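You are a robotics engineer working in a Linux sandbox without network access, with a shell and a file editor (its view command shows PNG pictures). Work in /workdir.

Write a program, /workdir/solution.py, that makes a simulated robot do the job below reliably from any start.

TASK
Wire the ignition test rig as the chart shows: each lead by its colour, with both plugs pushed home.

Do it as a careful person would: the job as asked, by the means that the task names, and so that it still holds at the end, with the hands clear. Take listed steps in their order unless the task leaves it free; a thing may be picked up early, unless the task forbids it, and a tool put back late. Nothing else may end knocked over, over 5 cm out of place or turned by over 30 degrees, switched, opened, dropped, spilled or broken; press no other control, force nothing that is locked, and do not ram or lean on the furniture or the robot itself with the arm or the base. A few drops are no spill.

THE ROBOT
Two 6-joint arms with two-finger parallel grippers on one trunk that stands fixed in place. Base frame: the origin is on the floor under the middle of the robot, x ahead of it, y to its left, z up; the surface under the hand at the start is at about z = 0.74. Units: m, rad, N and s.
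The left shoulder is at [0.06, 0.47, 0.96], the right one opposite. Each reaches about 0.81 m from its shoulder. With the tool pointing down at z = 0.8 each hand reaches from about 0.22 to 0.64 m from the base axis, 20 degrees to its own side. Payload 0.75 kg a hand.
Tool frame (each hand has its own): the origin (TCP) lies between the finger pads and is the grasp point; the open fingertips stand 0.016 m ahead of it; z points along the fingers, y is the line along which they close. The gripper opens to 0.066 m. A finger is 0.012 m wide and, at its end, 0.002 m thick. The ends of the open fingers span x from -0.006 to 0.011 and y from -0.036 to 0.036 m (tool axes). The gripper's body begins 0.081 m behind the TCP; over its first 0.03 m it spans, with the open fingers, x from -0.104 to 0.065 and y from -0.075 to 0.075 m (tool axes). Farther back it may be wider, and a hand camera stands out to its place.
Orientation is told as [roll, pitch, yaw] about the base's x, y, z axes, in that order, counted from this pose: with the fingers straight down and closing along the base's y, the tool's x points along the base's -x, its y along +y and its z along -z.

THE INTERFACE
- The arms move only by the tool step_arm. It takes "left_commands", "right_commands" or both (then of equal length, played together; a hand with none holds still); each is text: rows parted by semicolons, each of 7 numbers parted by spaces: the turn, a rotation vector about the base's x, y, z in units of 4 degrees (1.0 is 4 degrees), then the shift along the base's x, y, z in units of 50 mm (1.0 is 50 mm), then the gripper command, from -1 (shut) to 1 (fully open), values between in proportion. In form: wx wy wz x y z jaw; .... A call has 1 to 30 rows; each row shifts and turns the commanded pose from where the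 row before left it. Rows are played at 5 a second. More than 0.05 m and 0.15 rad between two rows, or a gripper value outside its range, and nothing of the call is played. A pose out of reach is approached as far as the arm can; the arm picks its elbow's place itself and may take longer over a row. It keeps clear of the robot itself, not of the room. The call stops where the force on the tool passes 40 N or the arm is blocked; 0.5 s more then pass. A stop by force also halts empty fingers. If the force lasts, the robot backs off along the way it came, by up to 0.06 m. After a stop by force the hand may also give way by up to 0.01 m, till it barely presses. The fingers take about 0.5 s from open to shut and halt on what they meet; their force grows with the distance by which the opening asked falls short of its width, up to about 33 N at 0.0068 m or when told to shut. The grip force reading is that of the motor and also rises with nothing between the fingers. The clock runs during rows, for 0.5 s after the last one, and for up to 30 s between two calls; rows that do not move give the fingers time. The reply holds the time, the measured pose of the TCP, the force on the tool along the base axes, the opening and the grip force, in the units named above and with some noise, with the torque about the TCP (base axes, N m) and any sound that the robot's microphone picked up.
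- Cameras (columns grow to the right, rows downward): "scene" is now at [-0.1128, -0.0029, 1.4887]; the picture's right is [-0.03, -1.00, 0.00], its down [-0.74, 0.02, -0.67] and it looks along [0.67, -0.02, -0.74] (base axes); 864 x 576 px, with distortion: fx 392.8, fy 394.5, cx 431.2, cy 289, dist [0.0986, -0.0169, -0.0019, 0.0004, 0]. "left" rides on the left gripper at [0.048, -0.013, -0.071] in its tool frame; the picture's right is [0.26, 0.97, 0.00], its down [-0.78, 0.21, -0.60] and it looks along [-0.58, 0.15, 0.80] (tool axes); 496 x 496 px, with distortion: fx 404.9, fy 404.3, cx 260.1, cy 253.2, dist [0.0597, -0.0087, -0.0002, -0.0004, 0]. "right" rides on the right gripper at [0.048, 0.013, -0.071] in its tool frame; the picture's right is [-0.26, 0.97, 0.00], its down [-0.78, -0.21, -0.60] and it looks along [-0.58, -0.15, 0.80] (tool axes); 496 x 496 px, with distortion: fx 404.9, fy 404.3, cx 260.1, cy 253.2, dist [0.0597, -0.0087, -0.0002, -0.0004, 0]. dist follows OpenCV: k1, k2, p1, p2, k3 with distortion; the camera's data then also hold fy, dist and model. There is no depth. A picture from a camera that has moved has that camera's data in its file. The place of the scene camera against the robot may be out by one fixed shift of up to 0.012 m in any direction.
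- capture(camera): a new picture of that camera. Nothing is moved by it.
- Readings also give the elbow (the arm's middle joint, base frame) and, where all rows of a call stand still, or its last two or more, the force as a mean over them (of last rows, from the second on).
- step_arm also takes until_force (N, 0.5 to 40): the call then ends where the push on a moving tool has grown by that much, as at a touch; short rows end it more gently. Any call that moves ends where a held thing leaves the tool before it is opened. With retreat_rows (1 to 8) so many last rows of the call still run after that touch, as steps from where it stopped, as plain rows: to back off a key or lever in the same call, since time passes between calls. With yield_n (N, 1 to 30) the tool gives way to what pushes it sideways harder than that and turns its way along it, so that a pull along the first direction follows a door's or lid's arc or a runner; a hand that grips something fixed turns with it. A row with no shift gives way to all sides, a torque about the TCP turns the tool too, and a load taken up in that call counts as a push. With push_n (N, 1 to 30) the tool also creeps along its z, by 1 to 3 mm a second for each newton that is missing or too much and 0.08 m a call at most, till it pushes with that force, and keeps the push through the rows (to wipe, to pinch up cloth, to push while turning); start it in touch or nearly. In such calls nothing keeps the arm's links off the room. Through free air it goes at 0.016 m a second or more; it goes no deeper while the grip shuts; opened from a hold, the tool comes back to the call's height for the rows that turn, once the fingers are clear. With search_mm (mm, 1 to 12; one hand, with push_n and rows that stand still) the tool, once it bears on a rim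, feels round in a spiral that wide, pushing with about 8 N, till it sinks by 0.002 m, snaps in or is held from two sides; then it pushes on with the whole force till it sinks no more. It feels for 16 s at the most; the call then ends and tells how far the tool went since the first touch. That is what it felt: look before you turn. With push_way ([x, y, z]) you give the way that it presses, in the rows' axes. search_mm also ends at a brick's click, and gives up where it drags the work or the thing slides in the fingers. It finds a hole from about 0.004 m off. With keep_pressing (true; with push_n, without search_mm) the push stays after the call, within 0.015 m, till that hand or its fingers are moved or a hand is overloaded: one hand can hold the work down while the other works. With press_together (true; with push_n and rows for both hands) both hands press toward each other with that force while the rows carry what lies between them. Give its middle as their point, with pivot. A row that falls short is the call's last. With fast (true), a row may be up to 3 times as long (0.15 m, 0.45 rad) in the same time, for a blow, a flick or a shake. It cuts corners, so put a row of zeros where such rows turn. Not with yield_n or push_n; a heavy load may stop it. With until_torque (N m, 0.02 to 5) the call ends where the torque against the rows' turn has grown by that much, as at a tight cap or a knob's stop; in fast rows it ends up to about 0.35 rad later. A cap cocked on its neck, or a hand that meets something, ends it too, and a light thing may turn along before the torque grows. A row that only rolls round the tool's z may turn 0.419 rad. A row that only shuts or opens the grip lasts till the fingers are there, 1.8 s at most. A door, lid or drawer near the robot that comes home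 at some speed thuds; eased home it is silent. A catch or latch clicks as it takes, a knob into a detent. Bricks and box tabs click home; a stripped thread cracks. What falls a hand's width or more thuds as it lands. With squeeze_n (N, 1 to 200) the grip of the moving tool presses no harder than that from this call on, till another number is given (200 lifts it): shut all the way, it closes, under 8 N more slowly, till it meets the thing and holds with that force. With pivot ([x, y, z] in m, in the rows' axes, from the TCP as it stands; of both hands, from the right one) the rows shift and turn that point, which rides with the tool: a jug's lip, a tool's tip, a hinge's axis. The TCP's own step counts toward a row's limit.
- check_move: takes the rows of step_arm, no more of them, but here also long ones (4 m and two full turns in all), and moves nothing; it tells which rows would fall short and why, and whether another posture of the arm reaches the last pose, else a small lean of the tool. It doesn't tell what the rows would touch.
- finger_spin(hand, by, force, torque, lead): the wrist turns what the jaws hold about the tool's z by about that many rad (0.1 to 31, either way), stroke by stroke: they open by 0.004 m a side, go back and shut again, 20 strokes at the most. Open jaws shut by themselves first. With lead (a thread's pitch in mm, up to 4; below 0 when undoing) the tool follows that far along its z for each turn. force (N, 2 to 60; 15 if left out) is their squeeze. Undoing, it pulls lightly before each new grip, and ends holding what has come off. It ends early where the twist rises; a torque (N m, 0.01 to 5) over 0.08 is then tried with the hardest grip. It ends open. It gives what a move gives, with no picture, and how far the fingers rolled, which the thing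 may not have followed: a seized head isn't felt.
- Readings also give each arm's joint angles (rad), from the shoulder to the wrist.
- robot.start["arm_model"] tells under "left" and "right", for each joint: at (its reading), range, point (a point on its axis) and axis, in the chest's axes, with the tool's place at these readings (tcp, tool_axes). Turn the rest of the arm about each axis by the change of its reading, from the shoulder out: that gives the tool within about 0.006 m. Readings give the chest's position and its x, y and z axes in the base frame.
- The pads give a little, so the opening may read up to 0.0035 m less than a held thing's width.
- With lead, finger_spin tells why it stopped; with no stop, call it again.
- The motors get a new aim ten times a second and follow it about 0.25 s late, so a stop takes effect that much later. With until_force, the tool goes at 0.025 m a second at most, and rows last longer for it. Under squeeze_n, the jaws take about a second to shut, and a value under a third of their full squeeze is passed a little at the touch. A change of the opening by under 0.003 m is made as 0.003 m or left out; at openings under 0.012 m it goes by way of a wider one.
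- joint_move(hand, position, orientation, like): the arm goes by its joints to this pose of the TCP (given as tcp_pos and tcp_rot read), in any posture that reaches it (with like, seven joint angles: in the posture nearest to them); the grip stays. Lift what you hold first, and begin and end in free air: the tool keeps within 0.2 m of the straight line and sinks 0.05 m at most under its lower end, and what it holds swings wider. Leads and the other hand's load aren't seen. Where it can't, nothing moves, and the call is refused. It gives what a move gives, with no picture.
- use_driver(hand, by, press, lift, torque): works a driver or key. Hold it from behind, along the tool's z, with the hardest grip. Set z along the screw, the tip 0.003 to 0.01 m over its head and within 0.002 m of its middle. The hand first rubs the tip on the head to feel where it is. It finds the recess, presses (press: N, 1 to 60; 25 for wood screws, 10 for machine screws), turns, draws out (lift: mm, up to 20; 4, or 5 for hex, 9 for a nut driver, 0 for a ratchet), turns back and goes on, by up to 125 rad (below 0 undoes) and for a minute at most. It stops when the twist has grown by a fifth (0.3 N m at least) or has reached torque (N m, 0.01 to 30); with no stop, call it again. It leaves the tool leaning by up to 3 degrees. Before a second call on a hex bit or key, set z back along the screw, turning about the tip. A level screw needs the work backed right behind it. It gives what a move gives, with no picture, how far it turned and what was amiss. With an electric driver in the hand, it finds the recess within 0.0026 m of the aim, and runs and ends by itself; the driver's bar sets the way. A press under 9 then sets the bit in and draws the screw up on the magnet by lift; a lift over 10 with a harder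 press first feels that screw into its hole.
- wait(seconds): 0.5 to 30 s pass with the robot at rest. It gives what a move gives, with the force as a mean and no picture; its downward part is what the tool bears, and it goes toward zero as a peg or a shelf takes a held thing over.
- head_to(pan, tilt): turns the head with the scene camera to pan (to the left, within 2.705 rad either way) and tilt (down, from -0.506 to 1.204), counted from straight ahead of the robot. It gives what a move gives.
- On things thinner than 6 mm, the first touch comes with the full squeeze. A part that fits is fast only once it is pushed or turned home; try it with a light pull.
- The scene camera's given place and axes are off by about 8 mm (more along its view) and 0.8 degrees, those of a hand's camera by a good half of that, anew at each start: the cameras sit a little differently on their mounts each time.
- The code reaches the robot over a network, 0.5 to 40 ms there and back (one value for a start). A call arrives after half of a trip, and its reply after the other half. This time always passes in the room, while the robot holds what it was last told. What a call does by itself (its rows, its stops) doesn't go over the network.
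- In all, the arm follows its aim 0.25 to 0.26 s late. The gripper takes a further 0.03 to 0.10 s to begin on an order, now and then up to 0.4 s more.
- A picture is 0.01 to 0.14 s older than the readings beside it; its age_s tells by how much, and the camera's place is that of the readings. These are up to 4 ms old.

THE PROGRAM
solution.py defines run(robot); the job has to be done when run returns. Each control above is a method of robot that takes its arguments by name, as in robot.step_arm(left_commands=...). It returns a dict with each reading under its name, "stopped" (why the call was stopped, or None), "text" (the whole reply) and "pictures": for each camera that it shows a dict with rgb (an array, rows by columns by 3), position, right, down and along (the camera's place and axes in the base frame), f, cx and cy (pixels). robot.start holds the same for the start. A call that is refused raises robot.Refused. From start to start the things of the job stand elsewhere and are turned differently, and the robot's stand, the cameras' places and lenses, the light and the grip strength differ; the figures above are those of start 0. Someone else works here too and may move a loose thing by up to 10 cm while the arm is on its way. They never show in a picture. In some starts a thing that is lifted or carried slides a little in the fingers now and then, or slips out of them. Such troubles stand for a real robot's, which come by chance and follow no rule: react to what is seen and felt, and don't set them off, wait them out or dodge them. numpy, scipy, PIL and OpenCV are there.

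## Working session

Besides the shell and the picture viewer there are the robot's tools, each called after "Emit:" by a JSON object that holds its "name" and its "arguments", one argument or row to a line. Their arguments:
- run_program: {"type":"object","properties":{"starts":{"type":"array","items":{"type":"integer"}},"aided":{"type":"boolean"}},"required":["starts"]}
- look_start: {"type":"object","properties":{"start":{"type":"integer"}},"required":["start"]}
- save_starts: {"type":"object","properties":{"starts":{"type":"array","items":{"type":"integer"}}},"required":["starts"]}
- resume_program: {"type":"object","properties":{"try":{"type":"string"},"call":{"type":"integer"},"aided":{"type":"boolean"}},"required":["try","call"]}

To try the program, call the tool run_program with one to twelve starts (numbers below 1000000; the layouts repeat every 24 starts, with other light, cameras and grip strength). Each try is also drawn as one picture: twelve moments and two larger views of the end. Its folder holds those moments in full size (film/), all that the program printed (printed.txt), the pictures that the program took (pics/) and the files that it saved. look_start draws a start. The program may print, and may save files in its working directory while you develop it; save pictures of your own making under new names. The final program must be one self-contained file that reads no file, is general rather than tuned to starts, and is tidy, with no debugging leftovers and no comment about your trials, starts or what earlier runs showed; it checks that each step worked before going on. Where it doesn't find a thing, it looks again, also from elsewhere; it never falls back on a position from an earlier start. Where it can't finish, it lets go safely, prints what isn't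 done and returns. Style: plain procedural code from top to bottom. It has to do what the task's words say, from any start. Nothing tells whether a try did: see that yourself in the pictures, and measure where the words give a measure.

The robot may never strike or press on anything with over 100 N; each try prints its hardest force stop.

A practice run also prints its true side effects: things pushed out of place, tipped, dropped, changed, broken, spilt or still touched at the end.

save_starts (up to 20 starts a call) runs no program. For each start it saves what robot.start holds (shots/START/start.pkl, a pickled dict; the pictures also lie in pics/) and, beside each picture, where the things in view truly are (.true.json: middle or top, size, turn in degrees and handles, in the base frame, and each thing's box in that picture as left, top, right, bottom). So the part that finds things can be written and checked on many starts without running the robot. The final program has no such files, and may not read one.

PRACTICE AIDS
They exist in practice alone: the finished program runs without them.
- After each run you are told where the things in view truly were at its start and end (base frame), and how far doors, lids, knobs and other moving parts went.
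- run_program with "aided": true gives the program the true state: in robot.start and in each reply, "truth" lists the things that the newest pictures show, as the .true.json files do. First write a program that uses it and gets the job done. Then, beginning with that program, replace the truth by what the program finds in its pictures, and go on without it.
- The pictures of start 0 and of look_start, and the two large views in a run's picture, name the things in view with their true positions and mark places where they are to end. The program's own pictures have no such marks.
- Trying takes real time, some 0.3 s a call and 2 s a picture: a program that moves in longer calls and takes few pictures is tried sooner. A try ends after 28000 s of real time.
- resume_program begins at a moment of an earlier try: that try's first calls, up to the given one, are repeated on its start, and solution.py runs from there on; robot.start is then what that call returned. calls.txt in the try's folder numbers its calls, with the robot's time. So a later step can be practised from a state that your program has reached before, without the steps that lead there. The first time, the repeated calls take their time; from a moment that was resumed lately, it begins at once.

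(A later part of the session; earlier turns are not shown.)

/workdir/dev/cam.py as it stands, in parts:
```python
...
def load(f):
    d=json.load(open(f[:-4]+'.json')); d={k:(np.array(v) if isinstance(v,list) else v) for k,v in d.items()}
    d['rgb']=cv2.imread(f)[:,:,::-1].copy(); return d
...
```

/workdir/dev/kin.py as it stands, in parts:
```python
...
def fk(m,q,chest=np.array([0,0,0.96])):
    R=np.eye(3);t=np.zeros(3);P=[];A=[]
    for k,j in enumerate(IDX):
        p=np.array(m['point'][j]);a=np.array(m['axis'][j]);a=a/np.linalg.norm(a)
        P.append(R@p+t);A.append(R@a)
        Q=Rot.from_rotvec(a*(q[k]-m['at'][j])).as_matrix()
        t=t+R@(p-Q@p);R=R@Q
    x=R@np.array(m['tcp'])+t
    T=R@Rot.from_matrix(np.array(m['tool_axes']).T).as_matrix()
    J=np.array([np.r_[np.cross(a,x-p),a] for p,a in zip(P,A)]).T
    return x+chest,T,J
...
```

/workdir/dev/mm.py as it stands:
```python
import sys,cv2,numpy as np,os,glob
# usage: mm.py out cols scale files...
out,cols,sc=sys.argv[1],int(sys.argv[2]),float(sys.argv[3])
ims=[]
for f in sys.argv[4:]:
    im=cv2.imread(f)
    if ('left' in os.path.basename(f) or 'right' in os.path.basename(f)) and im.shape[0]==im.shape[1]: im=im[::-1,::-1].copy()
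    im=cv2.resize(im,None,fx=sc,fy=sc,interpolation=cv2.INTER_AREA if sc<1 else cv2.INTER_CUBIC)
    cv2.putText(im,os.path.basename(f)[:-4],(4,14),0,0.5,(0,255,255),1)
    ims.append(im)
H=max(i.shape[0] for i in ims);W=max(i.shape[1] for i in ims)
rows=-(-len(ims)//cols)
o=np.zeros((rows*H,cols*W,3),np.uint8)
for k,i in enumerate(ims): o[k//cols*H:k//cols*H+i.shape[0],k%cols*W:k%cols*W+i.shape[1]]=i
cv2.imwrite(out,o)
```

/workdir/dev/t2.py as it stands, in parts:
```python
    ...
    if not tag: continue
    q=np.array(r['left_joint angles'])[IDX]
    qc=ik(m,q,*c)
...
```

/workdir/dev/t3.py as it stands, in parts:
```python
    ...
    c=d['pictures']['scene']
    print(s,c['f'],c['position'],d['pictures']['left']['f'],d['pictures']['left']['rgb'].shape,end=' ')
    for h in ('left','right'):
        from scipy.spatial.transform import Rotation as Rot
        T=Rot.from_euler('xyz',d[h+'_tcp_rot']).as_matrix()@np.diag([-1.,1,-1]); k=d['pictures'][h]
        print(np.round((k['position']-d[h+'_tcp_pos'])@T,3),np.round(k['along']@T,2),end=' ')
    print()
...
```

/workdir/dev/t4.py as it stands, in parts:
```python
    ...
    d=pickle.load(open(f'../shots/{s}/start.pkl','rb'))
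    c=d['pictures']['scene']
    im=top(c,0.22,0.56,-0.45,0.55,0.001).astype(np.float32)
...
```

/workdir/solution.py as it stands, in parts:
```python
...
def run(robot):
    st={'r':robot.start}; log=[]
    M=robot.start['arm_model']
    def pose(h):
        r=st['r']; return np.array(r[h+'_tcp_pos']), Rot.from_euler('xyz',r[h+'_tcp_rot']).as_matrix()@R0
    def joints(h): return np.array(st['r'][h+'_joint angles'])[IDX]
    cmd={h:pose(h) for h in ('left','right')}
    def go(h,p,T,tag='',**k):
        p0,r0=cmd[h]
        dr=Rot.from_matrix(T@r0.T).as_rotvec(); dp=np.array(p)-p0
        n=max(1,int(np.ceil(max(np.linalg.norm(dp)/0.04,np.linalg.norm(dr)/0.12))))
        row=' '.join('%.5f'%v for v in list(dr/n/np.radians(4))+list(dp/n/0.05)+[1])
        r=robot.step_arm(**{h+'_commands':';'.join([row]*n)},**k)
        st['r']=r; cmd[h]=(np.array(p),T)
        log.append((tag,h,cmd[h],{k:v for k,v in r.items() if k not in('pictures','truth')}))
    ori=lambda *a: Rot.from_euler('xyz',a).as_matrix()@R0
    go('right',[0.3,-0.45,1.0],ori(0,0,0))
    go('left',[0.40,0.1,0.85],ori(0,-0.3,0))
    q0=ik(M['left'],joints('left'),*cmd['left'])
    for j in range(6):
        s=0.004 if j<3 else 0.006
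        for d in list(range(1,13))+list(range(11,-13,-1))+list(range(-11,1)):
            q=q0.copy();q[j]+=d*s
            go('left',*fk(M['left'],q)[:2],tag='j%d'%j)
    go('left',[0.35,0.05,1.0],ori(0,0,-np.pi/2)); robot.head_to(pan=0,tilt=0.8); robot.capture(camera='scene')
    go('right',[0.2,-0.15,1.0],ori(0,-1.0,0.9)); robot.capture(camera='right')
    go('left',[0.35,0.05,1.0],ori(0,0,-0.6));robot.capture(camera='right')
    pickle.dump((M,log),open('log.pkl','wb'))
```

View /workdir/dev/a.png

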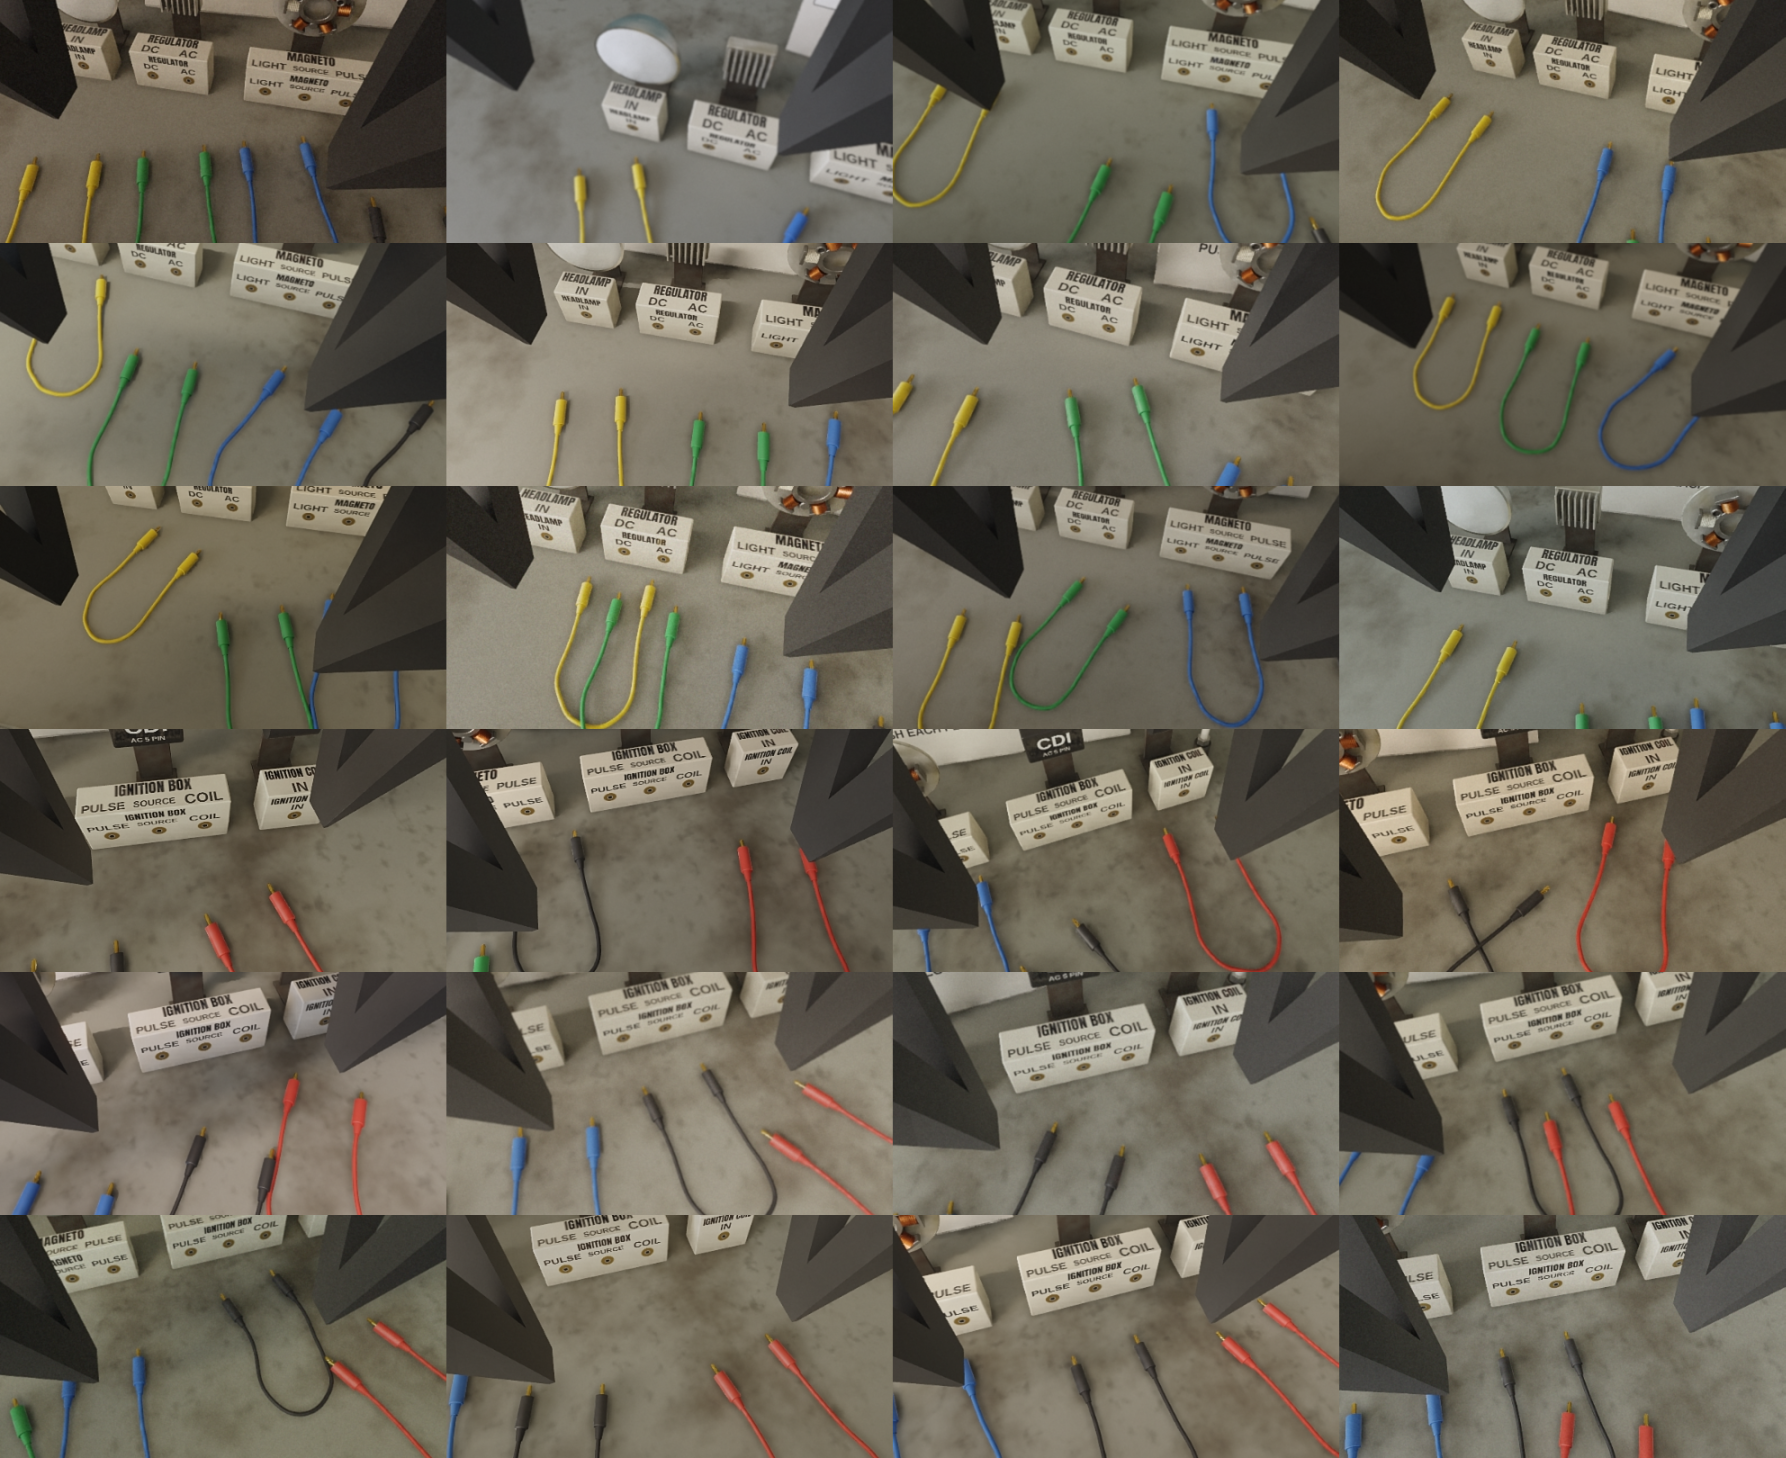

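```bash
cd /workdir/dev; cat > base.py <<'E'
import cv2
import numpy as np
from scipy import ndimage
from scipy.optimize import least_squares
from scipy.spatial.transform import Rotation

HANDS = ('left', 'right')
TABLE = 0.74
UP = np.array([0.0, 0.0, 1.0])
FINGERS_DOWN = np.diag([-1.0, 1.0, -1.0])
JOINTS = [0, 1, 3, 4, 5, 6]
PLAY = np.array([0.002, 0.014, 0.005, 0.003, 0.004, 0.003])
FULL_OPENING = 0.066
HUES = {'red': 3.0, 'yellow': 54.0, 'green': 141.0, 'blue': -141.0}


def unit(v):
    return v / np.linalg.norm(v, axis=-1, keepdims=True)


def heading(yaw):
    return np.array([np.cos(yaw), np.sin(yaw), 0.0])


def wrap(angle):
    return (angle + np.pi) % (2 * np.pi) - np.pi


def attitude(yaw=0.0, lean=0.0, roll=0.0):
    return Rotation.from_euler('yxz', [-lean, roll, yaw]).as_matrix() @ FINGERS_DOWN


def turn_between(a, b):
    return Rotation.from_matrix(b @ a.T).as_rotvec()


def pose(bot, hand):
    reading = bot['reading']
    turn = Rotation.from_euler('xyz', reading[hand + '_tcp_rot']).as_matrix()
    return np.array(reading[hand + '_tcp_pos']), turn @ FINGERS_DOWN


def joints(bot, hand):
    return np.array(bot['reading'][hand + '_joint angles'])[JOINTS]


def forward(bot, hand, q):
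    model = bot['model'][hand]
    turn, shift = np.eye(3), np.array(bot['reading']['chest position'])
    points, axes = [], []
    for angle, j in zip(q, JOINTS):
        point, axis = np.array(model['point'][j]), unit(np.array(model['axis'][j]))
        points.append(turn @ point + shift)
        axes.append(turn @ axis)
        step = cv2.Rodrigues(axis * (angle - model['at'][j]))[0]
        shift = shift + turn @ (point - step @ point)
        turn = turn @ step
    tcp = turn @ model['tcp'] + shift
    jacobian = np.hstack([np.cross(axes, tcp - np.array(points)), axes]).T
    return tcp, turn @ np.array(model['tool_axes']).T, jacobian


def inverse(bot, hand, q, place, axes):
    q = np.array(q)
    for _ in range(40):
        tcp, now, jacobian = forward(bot, hand, q)
        error = np.r_[place - tcp, turn_between(now, axes)]
        if np.abs(error).max() < 1e-5:
            break
        step = np.linalg.solve(jacobian.T @ jacobian + 1e-5 * np.eye(6), jacobian.T @ error)
        q += step * min(1.0, 0.3 / np.abs(step).max())
    return q


def play_rows(bot, hand, steps, **options):
    jaw = 2 * bot['opening'][hand] / FULL_OPENING - 1
    rows = ['%.4f %.4f %.4f %.4f %.4f %.4f %.3f' % (*(s[3:] / np.radians(4)), *(s[:3] / 0.05), jaw) for s in steps]
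    reply = bot['robot'].step_arm(**{hand + '_commands': ';'.join(rows)}, **options)
    bot['reading'] = reply
    return reply


def move(bot, hand, place, axes, speed=0.2, **options):
    here, now = pose(bot, hand)
    way = np.r_[place - here, turn_between(now, axes)]
    before = joints(bot, hand)
    count = int(np.clip(np.ceil(max(np.linalg.norm(way[:3]) / (speed / 5), np.linalg.norm(way[3:]) / 0.12)), 1, 30))
    target = inverse(bot, hand, before, place, axes)
    jacobian = forward(bot, hand, target)[2]
    travel = np.linalg.solve(jacobian, way / count)
    wanted = np.where(np.abs(travel) * count > 0.0012, np.sign(travel) * PLAY, bot['slack'][hand] * 0.7)
    way = way + jacobian @ (wanted - bot['slack'][hand])
    reply = play_rows(bot, hand, [way / count] * count, **options)
    bot['slack'][hand] = wanted
    return reply


def settle(bot, hand, place, axes, within=0.0015, tries=4):
    for _ in range(tries):
        here, now = pose(bot, hand)
        if np.linalg.norm(place - here) < within and np.linalg.norm(turn_between(now, axes)) < 0.025:
            break
        move(bot, hand, place, axes, 0.1)
    return np.linalg.norm(place - pose(bot, hand)[0])


def set_jaws(bot, hand, opening, **options):
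    bot['opening'][hand] = opening
    return play_rows(bot, hand, [np.zeros(6)], **options)[hand + '_width']


def start_state(robot):
    return {'robot': robot, 'reading': robot.start, 'model': robot.start['arm_model'],
            'opening': {h: robot.start[h + '_width'] if robot.start[h + '_width'] > 0.013 else 0.0 for h in HANDS}, 'slack': {h: np.zeros(6) for h in HANDS},
            'mount': {h: np.zeros(3) for h in HANDS}}


def as_view(picture):
    return {'rgb': np.asarray(picture['rgb'], np.float32), 'eye': np.array(picture['position'], float),
            'axes': np.array([picture['right'], picture['down'], picture['along']], float),
            'lens': np.array([[picture['f'], 0, picture['cx']], [0, picture.get('fy', picture['f']), picture['cy']], [0, 0, 1.0]]),
            'dist': np.array(picture.get('dist', np.zeros(5)), float)}


def look(bot, camera):
    view = as_view(bot['robot'].capture(camera=camera)['pictures'][camera])
    if camera in HANDS:
        view['eye'] += pose(bot, camera)[1] @ bot['mount'][camera]
    return view


def project(view, points):
    local = (np.asarray(points) - view['eye']) @ view['axes'].T
    depth = np.maximum(local[..., 2], 1e-3)
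    x, y = local[..., 0] / depth, local[..., 1] / depth
    k1, k2, p1, p2, k3 = view['dist']
    r2 = np.minimum(x * x + y * y, 3.5)
    gain = 1 + r2 * (k1 + r2 * (k2 + r2 * k3))
    u = x * gain + 2 * p1 * x * y + p2 * (r2 + 2 * x * x)
    v = y * gain + p1 * (r2 + 2 * y * y) + 2 * p2 * x * y
    lens = view['lens']
    return np.stack([lens[0, 0] * u + lens[0, 2], lens[1, 1] * v + lens[1, 2]], -1)


def rays(view, pixels):
    flat = cv2.undistortPoints(np.array(pixels, float).reshape(-1, 1, 2), view['lens'], view['dist'])[:, 0]
    return unit(np.c_[flat, np.ones(len(flat))] @ view['axes'])


def sample(image, pixels):
    grid = np.asarray(pixels, np.float32)
    return cv2.remap(image, grid[..., 0], grid[..., 1], cv2.INTER_LINEAR, borderMode=cv2.BORDER_REPLICATE)


def in_picture(view, pixels, margin=0):
    rows, columns = view['rgb'].shape[:2]
    return np.all((pixels >= margin) & (pixels <= np.array([columns, rows]) - 1 - margin), axis=-1)


def hue_and_saturation(rgb):
    level = rgb.mean(-1) + 0.05
    a = (rgb[..., 0] - (rgb[..., 1] + rgb[..., 2]) / 2) / level
    b = (rgb[..., 1] - rgb[..., 2]) * 0.866 / level
    return np.degrees(np.arctan2(b, a)), np.hypot(a, b)


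def ramp(x, low, high):
    return np.clip((x - low) / (high - low), 0, 1)


def colour_maps(rgb, cell):
    hue, saturation = hue_and_saturation(rgb)
    maps = {name: ramp(saturation, 0.12, 0.5) * ramp(np.abs((hue - centre + 180) % 360 - 180), 32, 18)
            for name, centre in HUES.items()}
    level = cv2.GaussianBlur(rgb.max(-1), (0, 0), 0.0006 / cell)
    size = int(0.022 / cell) | 1
    ground = cv2.morphologyEx(np.minimum(level, 1.15), cv2.MORPH_CLOSE, cv2.getStructuringElement(cv2.MORPH_ELLIPSE, (size, size)))
    maps['black'] = ramp(level / ground, 0.85, 0.55) * ramp(saturation, 0.4, 0.25)
    return {k: m.astype(np.float32) for k, m in maps.items()}


def plug_template(yaw, cell):
    half = int(0.04 / cell)
    dx, dy = np.mgrid[-half:half + 1, -half:half + 1] * cell
    s = dx * np.cos(yaw) + dy * np.sin(yaw)
    t = np.abs(dy * np.cos(yaw) - dx * np.sin(yaw))

    def patch(s0, s1, t0, t1):
        inside = ramp(np.minimum(s - s0, s1 - s), -cell / 2, cell / 2) * ramp(np.minimum(t - t0, t1 - t), -cell / 2, cell / 2)
        return inside / inside.sum()

    return (0.7 * patch(-0.013, 0.013, 0.002, 0.0055) + 0.3 * patch(-0.036, -0.013, -1, 0.0025)
            - 0.4 * patch(-0.02, 0.014, 0.008, 0.012) - 0.3 * patch(0.017, 0.036, 0.002, 0.007)
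            - 0.2 * patch(0.028, 0.038, -1, 0.004) - 0.3 * patch(-0.034, -0.018, 0.0055, 0.008)).astype(np.float32)


def plug_candidates(member, grid, cell, yaws, count=6):
    scores = np.array([cv2.filter2D(member, -1, plug_template(yaw, cell), borderType=cv2.BORDER_CONSTANT) for yaw in yaws])
    best, which = scores.max(0), scores.argmax(0)
    found = []
    for _ in range(count):
        i, j = np.unravel_index(best.argmax(), best.shape)
        if best[i, j] < 0.2:
            break
        found.append({'place': grid[i, j].copy(), 'yaw': wrap(yaws[which[i, j]]), 'score': float(best[i, j])})
        offset = grid - grid[i, j]
        along = np.clip(offset @ heading(found[-1]['yaw']), -0.015, 0.008)
        best[np.linalg.norm(offset - along[..., None] * heading(found[-1]['yaw']), axis=-1) < 0.011] = 0
    return found


def top_view(view, low, high, cell, z):
    x, y = np.meshgrid(np.arange(low[0], high[0], cell), np.arange(low[1], high[1], cell), indexing='ij')
    grid = np.stack([x, y, np.full_like(x, z)], -1)
    pixels = project(view, grid)
    seen = in_picture(view, pixels)
    rgb = sample(view['rgb'], pixels)
    return grid, rgb / np.median(rgb[seen], axis=0), seen
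E
cat > t5.py <<'E'
from base import *
import pickle,json,time
for s in range(24):
    d=pickle.load(open(f'../shots/{s}/start.pkl','rb'))
    v=as_view(d['pictures']['scene'])
    T=[t for t in json.load(open(f'../shots/{s}/pics/000_scene.true.json'))['things'] if 'plug' in t['name']]
    t0=time.time()
    grid,rgb,seen=top_view(v,(0.22,-0.5),(max(t['centre'][0] for t in T)+0.04,0.55),0.0015,0.746)
    maps=colour_maps(rgb,0.0015)
    out=''
    for c in maps:
        f=plug_candidates(maps[c],grid,0.0015,np.radians(np.arange(0,360,10)),3)
        out+=' '+c[:3]
        for p in f:
            t=min((t for t in T if c in t['name']),key=lambda t:np.linalg.norm(p['place']-t['centre']))
            e=np.linalg.norm(p['place']-t['centre'])
            out+=' %.2f'%p['score']+('(%d)'%np.degrees(wrap(p['yaw']-np.radians(t['yaw']+90))) if e<0.028 else 'X')
    print(s,out,'%.1f'%(time.time()-t0))
E
python3 t5.py
```

```text
0  red 0.79(2) 0.64(2) 0.64X yel 0.83(-4) 0.82(-4) 0.60X gre 0.79(4) 0.79(4) 0.43(173) blu 0.90(4) 0.87(4) 0.57X bla 0.76(-4) 0.70(-4) 0.57X 0.9
1  red 0.85(2) 0.78(2) 0.63X yel 0.67(2) 0.65(2) 0.45(172) gre 0.76(2) 0.70(2) 0.42(172) blu 0.82(5) 0.81(5) 0.41(165) bla 0.50(-4) 0.47(-4) 0.41(-174) 0.9
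2  red 0.84(4) 0.66X 0.65(4) yel 0.75(0) 0.74(0) 0.40(169) gre 0.75(1) 0.74(1) 0.40(171) blu 0.84(3) 0.83(3) 0.48(163) bla 0.52X 0.52(4) 0.47(4) 1.0
3  red 0.86(1) 0.70(0) 0.62X yel 0.85(0) 0.84(0) 0.46(170) gre 0.83(-3) 0.83(-2) 0.48(168) blu 0.93(0) 0.93(0) 0.50X bla 0.91(-177) 0.69X 0.63(-176) 1.0
4  red 0.90(4) 0.82(4) 0.59X yel 0.75(0) 0.67(0) 0.46(168) gre 0.84(0) 0.84(0) 0.45X blu 0.93(4) 0.91(4) 0.53X bla 0.92(3) 0.79(3) 0.55X 1.0
5  red 0.68(-4) 0.68(-4) 0.45X yel 0.62(-4) 0.56(-4) 0.51X gre 0.73(0) 0.71(0) 0.46X blu 0.89(-1) 0.86(-1) 0.45X bla 0.66(2) 0.60(2) 0.43X 0.9
6  red 0.81(-4) 0.77(-4) 0.62X yel 0.74(-4) 0.70(-4) 0.44(-175) gre 0.64(0) 0.64(0) 0.41(170) blu 0.92(0) 0.89(1) 0.50(170) bla 0.82(-5) 0.81(4) 0.57X 0.9
7  red 0.87(-2) 0.83(0) 0.61X yel 0.78(-4) 0.76(-4) 0.45(166) gre 0.79(2) 0.77(0) 0.44(171) blu 0.92(1) 0.90(1) 0.47(171) bla 0.70(3) 0.58(2) 0.45(173) 0.9
8  red 0.76X 0.71(-4) 0.66(-4) yel 0.83(3) 0.83(3) 0.50(163) gre 0.83(2) 0.82(2) 0.47(172) blu 0.87(-3) 0.87(6) 0.52X bla 0.64(-4) 0.55X 0.54X 1.0
9  red 0.82(-4) 0.79(-4) 0.70X yel 0.73(0) 0.69(-4) 0.50(170) gre 0.68(0) 0.65(9) 0.46(-171) blu 0.88(-2) 0.85(-2) 0.49(167) bla 0.72(-4) 0.67(-4) 0.61X 1.1
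10  red 0.82(0) 0.73(0) 0.63X yel 0.75(2) 0.73(2) 0.44(173) gre 0.78(1) 0.75(1) 0.38X blu 0.88(-1) 0.86(-1) 0.47X bla 0.78(-2) 0.67(-2) 0.60X 0.9
11  red 0.93(0) 0.89(1) 0.57X yel 0.77(-3) 0.76(-3) 0.40X gre 0.72(-1) 0.67(-1) 0.40X blu 0.86(-4) 0.86(-4) 0.45X bla 0.53(4) 0.42X 0.42(4) 0.9
12  red 0.86(-1) 0.83(-1) 0.57X yel 0.74(-6) 0.73(-6) 0.44(-176) gre 0.70(6) 0.69(6) 0.41X blu 0.88(0) 0.85(-1) 0.42X bla 0.60(0) 0.56(0) 0.46X 0.8
13  red 0.84(-1) 0.81(-1) 0.73X yel 0.73(-4) 0.68(6) 0.46X gre 0.75(0) 0.72(0) 0.43(-170) blu 0.89(4) 0.85(4) 0.59X bla 0.79(4) 0.74(4) 0.60X 1.1
14  red 0.88(1) 0.74(1) 0.58X yel 0.56(-2) 0.54(-2) 0.46(-172) gre 0.78(2) 0.73(2) 0.45X blu 0.89(0) 0.88(0) 0.47X bla 0.86(2) 0.84(2) 0.54X 0.9
15  red 0.84(2) 0.80(2) 0.57X yel 0.80(0) 0.77(1) 0.42X gre 0.82(0) 0.79(0) 0.44X blu 0.90(0) 0.89(0) 0.51X bla 0.77(2) 0.75(2) 0.47X 1.0
16  red 0.90(1) 0.72(1) 0.58X yel 0.76(-1) 0.76(-1) 0.58X gre 0.77X 0.76X 0.40(166) blu 0.83X 0.83X 0.50(166) bla 0.76X 0.72X 0.50(-174) 1.0
17  red 0.80(-4) 0.79(-4) 0.55X yel 0.52(170) 0.51(0) 0.46(0) gre 0.70(2) 0.62(2) 0.42(172) blu 0.89(-2) 0.87(-1) 0.49X bla 0.82X 0.63(3) 0.57X 1.1
18  red 0.81(4) 0.80(3) 0.57X yel 0.39(173) 0.36(-7) 0.32(3) gre 0.68(4) 0.61(4) 0.38X blu 0.84(-2) 0.83(-2) 0.44(167) bla 0.75(2) 0.63(3) 0.52(173) 0.9
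19  red 0.79(3) 0.66(3) 0.60X yel 0.84(-2) 0.83(-3) 0.55X gre 0.77(-3) 0.76(-3) 0.39X blu 0.87(-1) 0.86(-1) 0.49(168) bla 0.61(0) 0.58(0) 0.57X 0.8
20  red 0.78(2) 0.75(2) 0.58X yel 0.82(4) 0.82(4) 0.48X gre 0.78X 0.75(2) 0.47(172) blu 0.93(2) 0.93(2) 0.57X bla 0.77(-2) 0.53X 0.51(168) 0.9
21  red 0.87(0) 0.78(0) 0.66X yel 0.76(-4) 0.75(-4) 0.47(-174) gre 0.81(1) 0.81(1) 0.43X blu 0.92(0) 0.91(0) 0.54X bla 0.83(0) 0.66(0) 0.52X 0.9
22  red 0.84(2) 0.84(-3) 0.73X yel 0.72(-2) 0.70(-2) 0.41(167) gre 0.72(3) 0.71(3) 0.42(173) blu 0.86(-4) 0.86(-4) 0.48(166) bla 0.89X 0.81(0) 0.63X 0.9
23  red 0.85(4) 0.75(4) 0.62X yel 0.83(0) 0.82(0) 0.46X gre 0.77(2) 0.75(2) 0.44X blu 0.91(0) 0.91(0) 0.52X bla 0.63(2) 0.54X 0.53X 0.8
```

```bash
cd /workdir; cat > dev/e1.py <<'E'

def show(bot,h,tag=''):
    r=bot['reading']; print(tag,r[h+'_tcp_pos'],r[h+'_tcp_rot'],r[h+'_force'],r[h+'_width'],r['stopped'],r.get('sound'),r['time_s'])
def run(robot):
    np.set_printoptions(precision=4,suppress=True)
    bot=start_state(robot)
    for h,s in (('left',1),('right',-1)):
        move(bot,h,np.array([0.3,0.45*s,1.0]),attitude())
    robot.head_to(pan=0,tilt=0.85)
    for h,s in (('left',1),('right',-1)):
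        move(bot,h,np.array([0.40,0.42*s,0.87]),attitude(yaw=0.8*s))
        for w in (0.066,0.05,0.034,0.02):
            print(h,set_jaws(bot,h,w)); look(bot,h)
    move(bot,'right',np.array([0.3,-0.45,1.0]),attitude())
    h='left'
    set_jaws(bot,h,0.03)
    p=np.array([0.424,0.089,0.746]); yaw=np.radians(16)
    A=attitude(yaw,0.4,-0.1)
    for dz in (0.06,0.035):
        move(bot,h,p+dz*UP-0.02*heading(yaw),A); show(bot,h)
        print(settle(bot,h,p+dz*UP-0.02*heading(yaw),A)); show(bot,h)
        v=look(bot,h)
        grid,rgb,seen=top_view(v,p[:2]-0.06,p[:2]+0.06,0.001,0.746)
        f=plug_candidates(colour_maps(rgb,0.001)['blue']*seen,grid,0.001,yaw+np.radians(np.arange(-30,30,3)),2)
        print(f)
E
cat dev/base.py dev/e1.py > solution.py
```

```text
(no output)
```

Emit:
{"name": "run_program", "arguments": {
  "starts": [0],
  "aided": true
}}

```text
start 0: the program crashed; ended at 0 s after 1 calls; force stops 0; side effects: none; picture: runs/006_start0/film.png
truly, at the start (base frame, m): green test lead middle [0.317, 0.142, 0.743]; green bullet plug middle [0.39, 0.201, 0.746], turned -74.0 degrees; green bullet plug middle [0.409, 0.133, 0.746], turned -74.0 degrees; yellow test lead middle [0.284, 0.265, 0.743]; yellow bullet plug middle [0.36, 0.32, 0.746], turned -76.0 degrees; yellow bullet plug middle [0.376, 0.252, 0.746], turned -76.0 degrees; red test lead middle [0.319, -0.268, 0.743]; red bullet plug middle [0.4, -0.205, 0.746], turned -72.0 degrees; red bullet plug middle [0.422, -0.272, 0.746], turned -72.0 degrees; blue test lead middle [0.35, 0.032, 0.743]; blue bullet plug middle [0.424, 0.089, 0.746], turned -74.0 degrees; blue bullet plug middle [0.443, 0.021, 0.746], turned -74.0 degrees; black test lead middle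 [0.299, -0.087, 0.743]; black bullet plug middle [0.382, -0.046, 0.746], turned -86.0 degrees; black bullet plug middle [0.387, -0.116, 0.746], turned -86.0 degrees
truly, at the end (base frame, m): green test lead middle [0.317, 0.142, 0.743]; green bullet plug middle [0.39, 0.201, 0.746], turned -74.0 degrees; green bullet plug middle [0.409, 0.133, 0.746], turned -74.0 degrees; yellow test lead middle [0.284, 0.265, 0.743]; yellow bullet plug middle [0.36, 0.32, 0.746], turned -76.0 degrees; yellow bullet plug middle [0.376, 0.252, 0.746], turned -76.0 degrees; red test lead middle [0.319, -0.268, 0.743]; red bullet plug middle [0.4, -0.205, 0.746], turned -72.0 degrees; red bullet plug middle [0.422, -0.272, 0.746], turned -72.0 degrees; blue test lead middle [0.35, 0.032, 0.743]; blue bullet plug middle [0.424, 0.089, 0.746], turned -74.0 degrees; blue bullet plug middle [0.443, 0.021, 0.746], turned -74.0 degrees; black test lead middle [0.299, -0.087, 0.743]; black bullet plug middle [0.382, -0.046, 0.746], turned -86.0 degrees; black bullet plug middle [0.387, -0.116, 0.746], turned -86.0 degrees
Traceback (most recent call last):
  File "solution.py", line 226, in run
    move(bot,h,np.array([0.3,0.45*s,1.0]),attitude())
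    ~~~~^^^^^^^^^^^^^^^^^^^^^^^^^^^^^^^^^^^^^^^^^^^^^
  File "solution.py", line 93, in move
    reply = play_rows(bot, hand, [way / count] * count, **options)
  File "solution.py", line 78, in play_rows
    reply = bot['robot'].step_arm(**{hand + '_commands': ';'.join(rows)}, **options)
Refused: 1.003 is not a number from -1 to 1
```

```bash
cd /workdir; sed -i "s|jaw = 2 \* bot\['opening'\]\[hand\] / FULL_OPENING - 1|jaw = min(2 * bot['opening'][hand] / FULL_OPENING - 1, 1.0)|" dev/base.py; cat dev/base.py dev/e1.py > solution.py
```

```text
(no output)
```

Emit:
{"name": "run_program", "arguments": {
  "starts": [0],
  "aided": true
}}

```text
start 0: the program ran to its end; ended at 25 s after 31 calls; force stops 0; side effects: none; picture: runs/007_start0/film.png
truly, at the start (base frame, m): green test lead middle [0.317, 0.142, 0.743]; green bullet plug middle [0.39, 0.201, 0.746], turned -74.0 degrees; green bullet plug middle [0.409, 0.133, 0.746], turned -74.0 degrees; yellow test lead middle [0.284, 0.265, 0.743]; yellow bullet plug middle [0.36, 0.32, 0.746], turned -76.0 degrees; yellow bullet plug middle [0.376, 0.252, 0.746], turned -76.0 degrees; red test lead middle [0.319, -0.268, 0.743]; red bullet plug middle [0.4, -0.205, 0.746], turned -72.0 degrees; red bullet plug middle [0.422, -0.272, 0.746], turned -72.0 degrees; blue test lead middle [0.35, 0.032, 0.743]; blue bullet plug middle [0.424, 0.089, 0.746], turned -74.0 degrees; blue bullet plug middle [0.443, 0.021, 0.746], turned -74.0 degrees; black test lead middle [0.299, -0.087, 0.743]; black bullet plug middle [0.382, -0.046, 0.746], turned -86.0 degrees; black bullet plug middle [0.387, -0.116, 0.746], turned -86.0 degrees
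truly, at the end (base frame, m): green test lead middle [0.317, 0.142, 0.743]; green bullet plug middle [0.39, 0.201, 0.746], turned -74.0 degrees; green bullet plug middle [0.409, 0.133, 0.746], turned -74.0 degrees; yellow test lead middle [0.284, 0.265, 0.743]; yellow bullet plug middle [0.36, 0.32, 0.746], turned -76.0 degrees; yellow bullet plug middle [0.376, 0.252, 0.746], turned -76.0 degrees; red test lead middle [0.319, -0.268, 0.743]; red bullet plug middle [0.4, -0.205, 0.746], turned -72.0 degrees; red bullet plug middle [0.422, -0.272, 0.746], turned -72.0 degrees; blue test lead middle [0.35, 0.032, 0.743]; blue bullet plug middle [0.424, 0.089, 0.746], turned -74.0 degrees; blue bullet plug middle [0.443, 0.021, 0.746], turned -74.0 degrees; black test lead middle [0.299, -0.087, 0.743]; black bullet plug middle [0.382, -0.046, 0.746], turned -86.0 degrees; black bullet plug middle [0.387, -0.116, 0.746], turned -86.0 degrees; wiring chart middle [0.776, 0.085, 0.873], turned -88.0 degrees
left 0.0661
left 0.0502
left 0.0338
left 0.0201
right 0.0661
right 0.0502
right 0.0338
right 0.0201
 [0.4044, 0.0876, 0.8018] [-0.098, -0.398, 0.313] [-4.7, 8.2, 3.0] 0.03 None None 21.5
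0.0014451534954989965
 [0.404, 0.0846, 0.8065] [-0.101, -0.398, 0.314] [-1.2, 1.5, 2.3] 0.03 None None 23.8
[{'place': array([0.412, 0.106, 0.746]), 'yaw': np.float64(0.3839724354387526), 'score': 0.9683110117912292}, {'place': array([0.439, 0.043, 0.746]), 'yaw': np.float64(0.3839724354387526), 'score': 0.8172820210456848}]
 [0.4052, 0.0811, 0.7826] [-0.117, -0.398, 0.323] [-2.3, 2.2, 4.8] 0.03 None None 24.5
0.0008637443339990313
 [0.4045, 0.0843, 0.7809] [-0.106, -0.4, 0.325] [0.9, -1.8, 2.3] 0.03 None None 25.2
[{'place': array([0.414, 0.107, 0.746]), 'yaw': np.float64(0.3839724354387526), 'score': 0.9184901714324951}, {'place': array([0.438, 0.043, 0.746]), 'yaw': np.float64(0.43633231299858233), 'score': 0.9037526249885559}]
```

```bash
cd /workdir/runs/007_start0; cat printed.txt; tail -3 calls.txt; cd pics;  python3 /workdir/dev/mm.py /workdir/dev/a.png 4 0.9 $(ls *.png | grep -v ^000)
```

```text
left 0.0661
left 0.0502
left 0.0338
left 0.0201
right 0.0661
right 0.0502
right 0.0338
right 0.0201
 [0.4044, 0.0876, 0.8018] [-0.098, -0.398, 0.313] [-4.7, 8.2, 3.0] 0.03 None None 21.5
0.0014451534954989965
 [0.404, 0.0846, 0.8065] [-0.101, -0.398, 0.314] [-1.2, 1.5, 2.3] 0.03 None None 23.8
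[{'place': array([0.412, 0.106, 0.746]), 'yaw': np.float64(0.3839724354387526), 'score': 0.9683110117912292}, {'place': array([0.439, 0.043, 0.746]), 'yaw': np.float64(0.3839724354387526), 'score': 0.8172820210456848}]
 [0.4052, 0.0811, 0.7826] [-0.117, -0.398, 0.323] [-2.3, 2.2, 4.8] 0.03 None None 24.5
0.0008637443339990313
 [0.4045, 0.0843, 0.7809] [-0.106, -0.4, 0.325] [0.9, -1.8, 2.3] 0.03 None None 25.2
[{'place': array([0.414, 0.107, 0.746]), 'yaw': np.float64(0.3839724354387526), 'score': 0.9184901714324951}, {'place': array([0.438, 0.043, 0.746]), 'yaw': np.float64(0.43633231299858233), 'score': 0.9037526249885559}]
29 24.5 s step_arm
30 25.2 s step_arm
31 25.2 s capture
```

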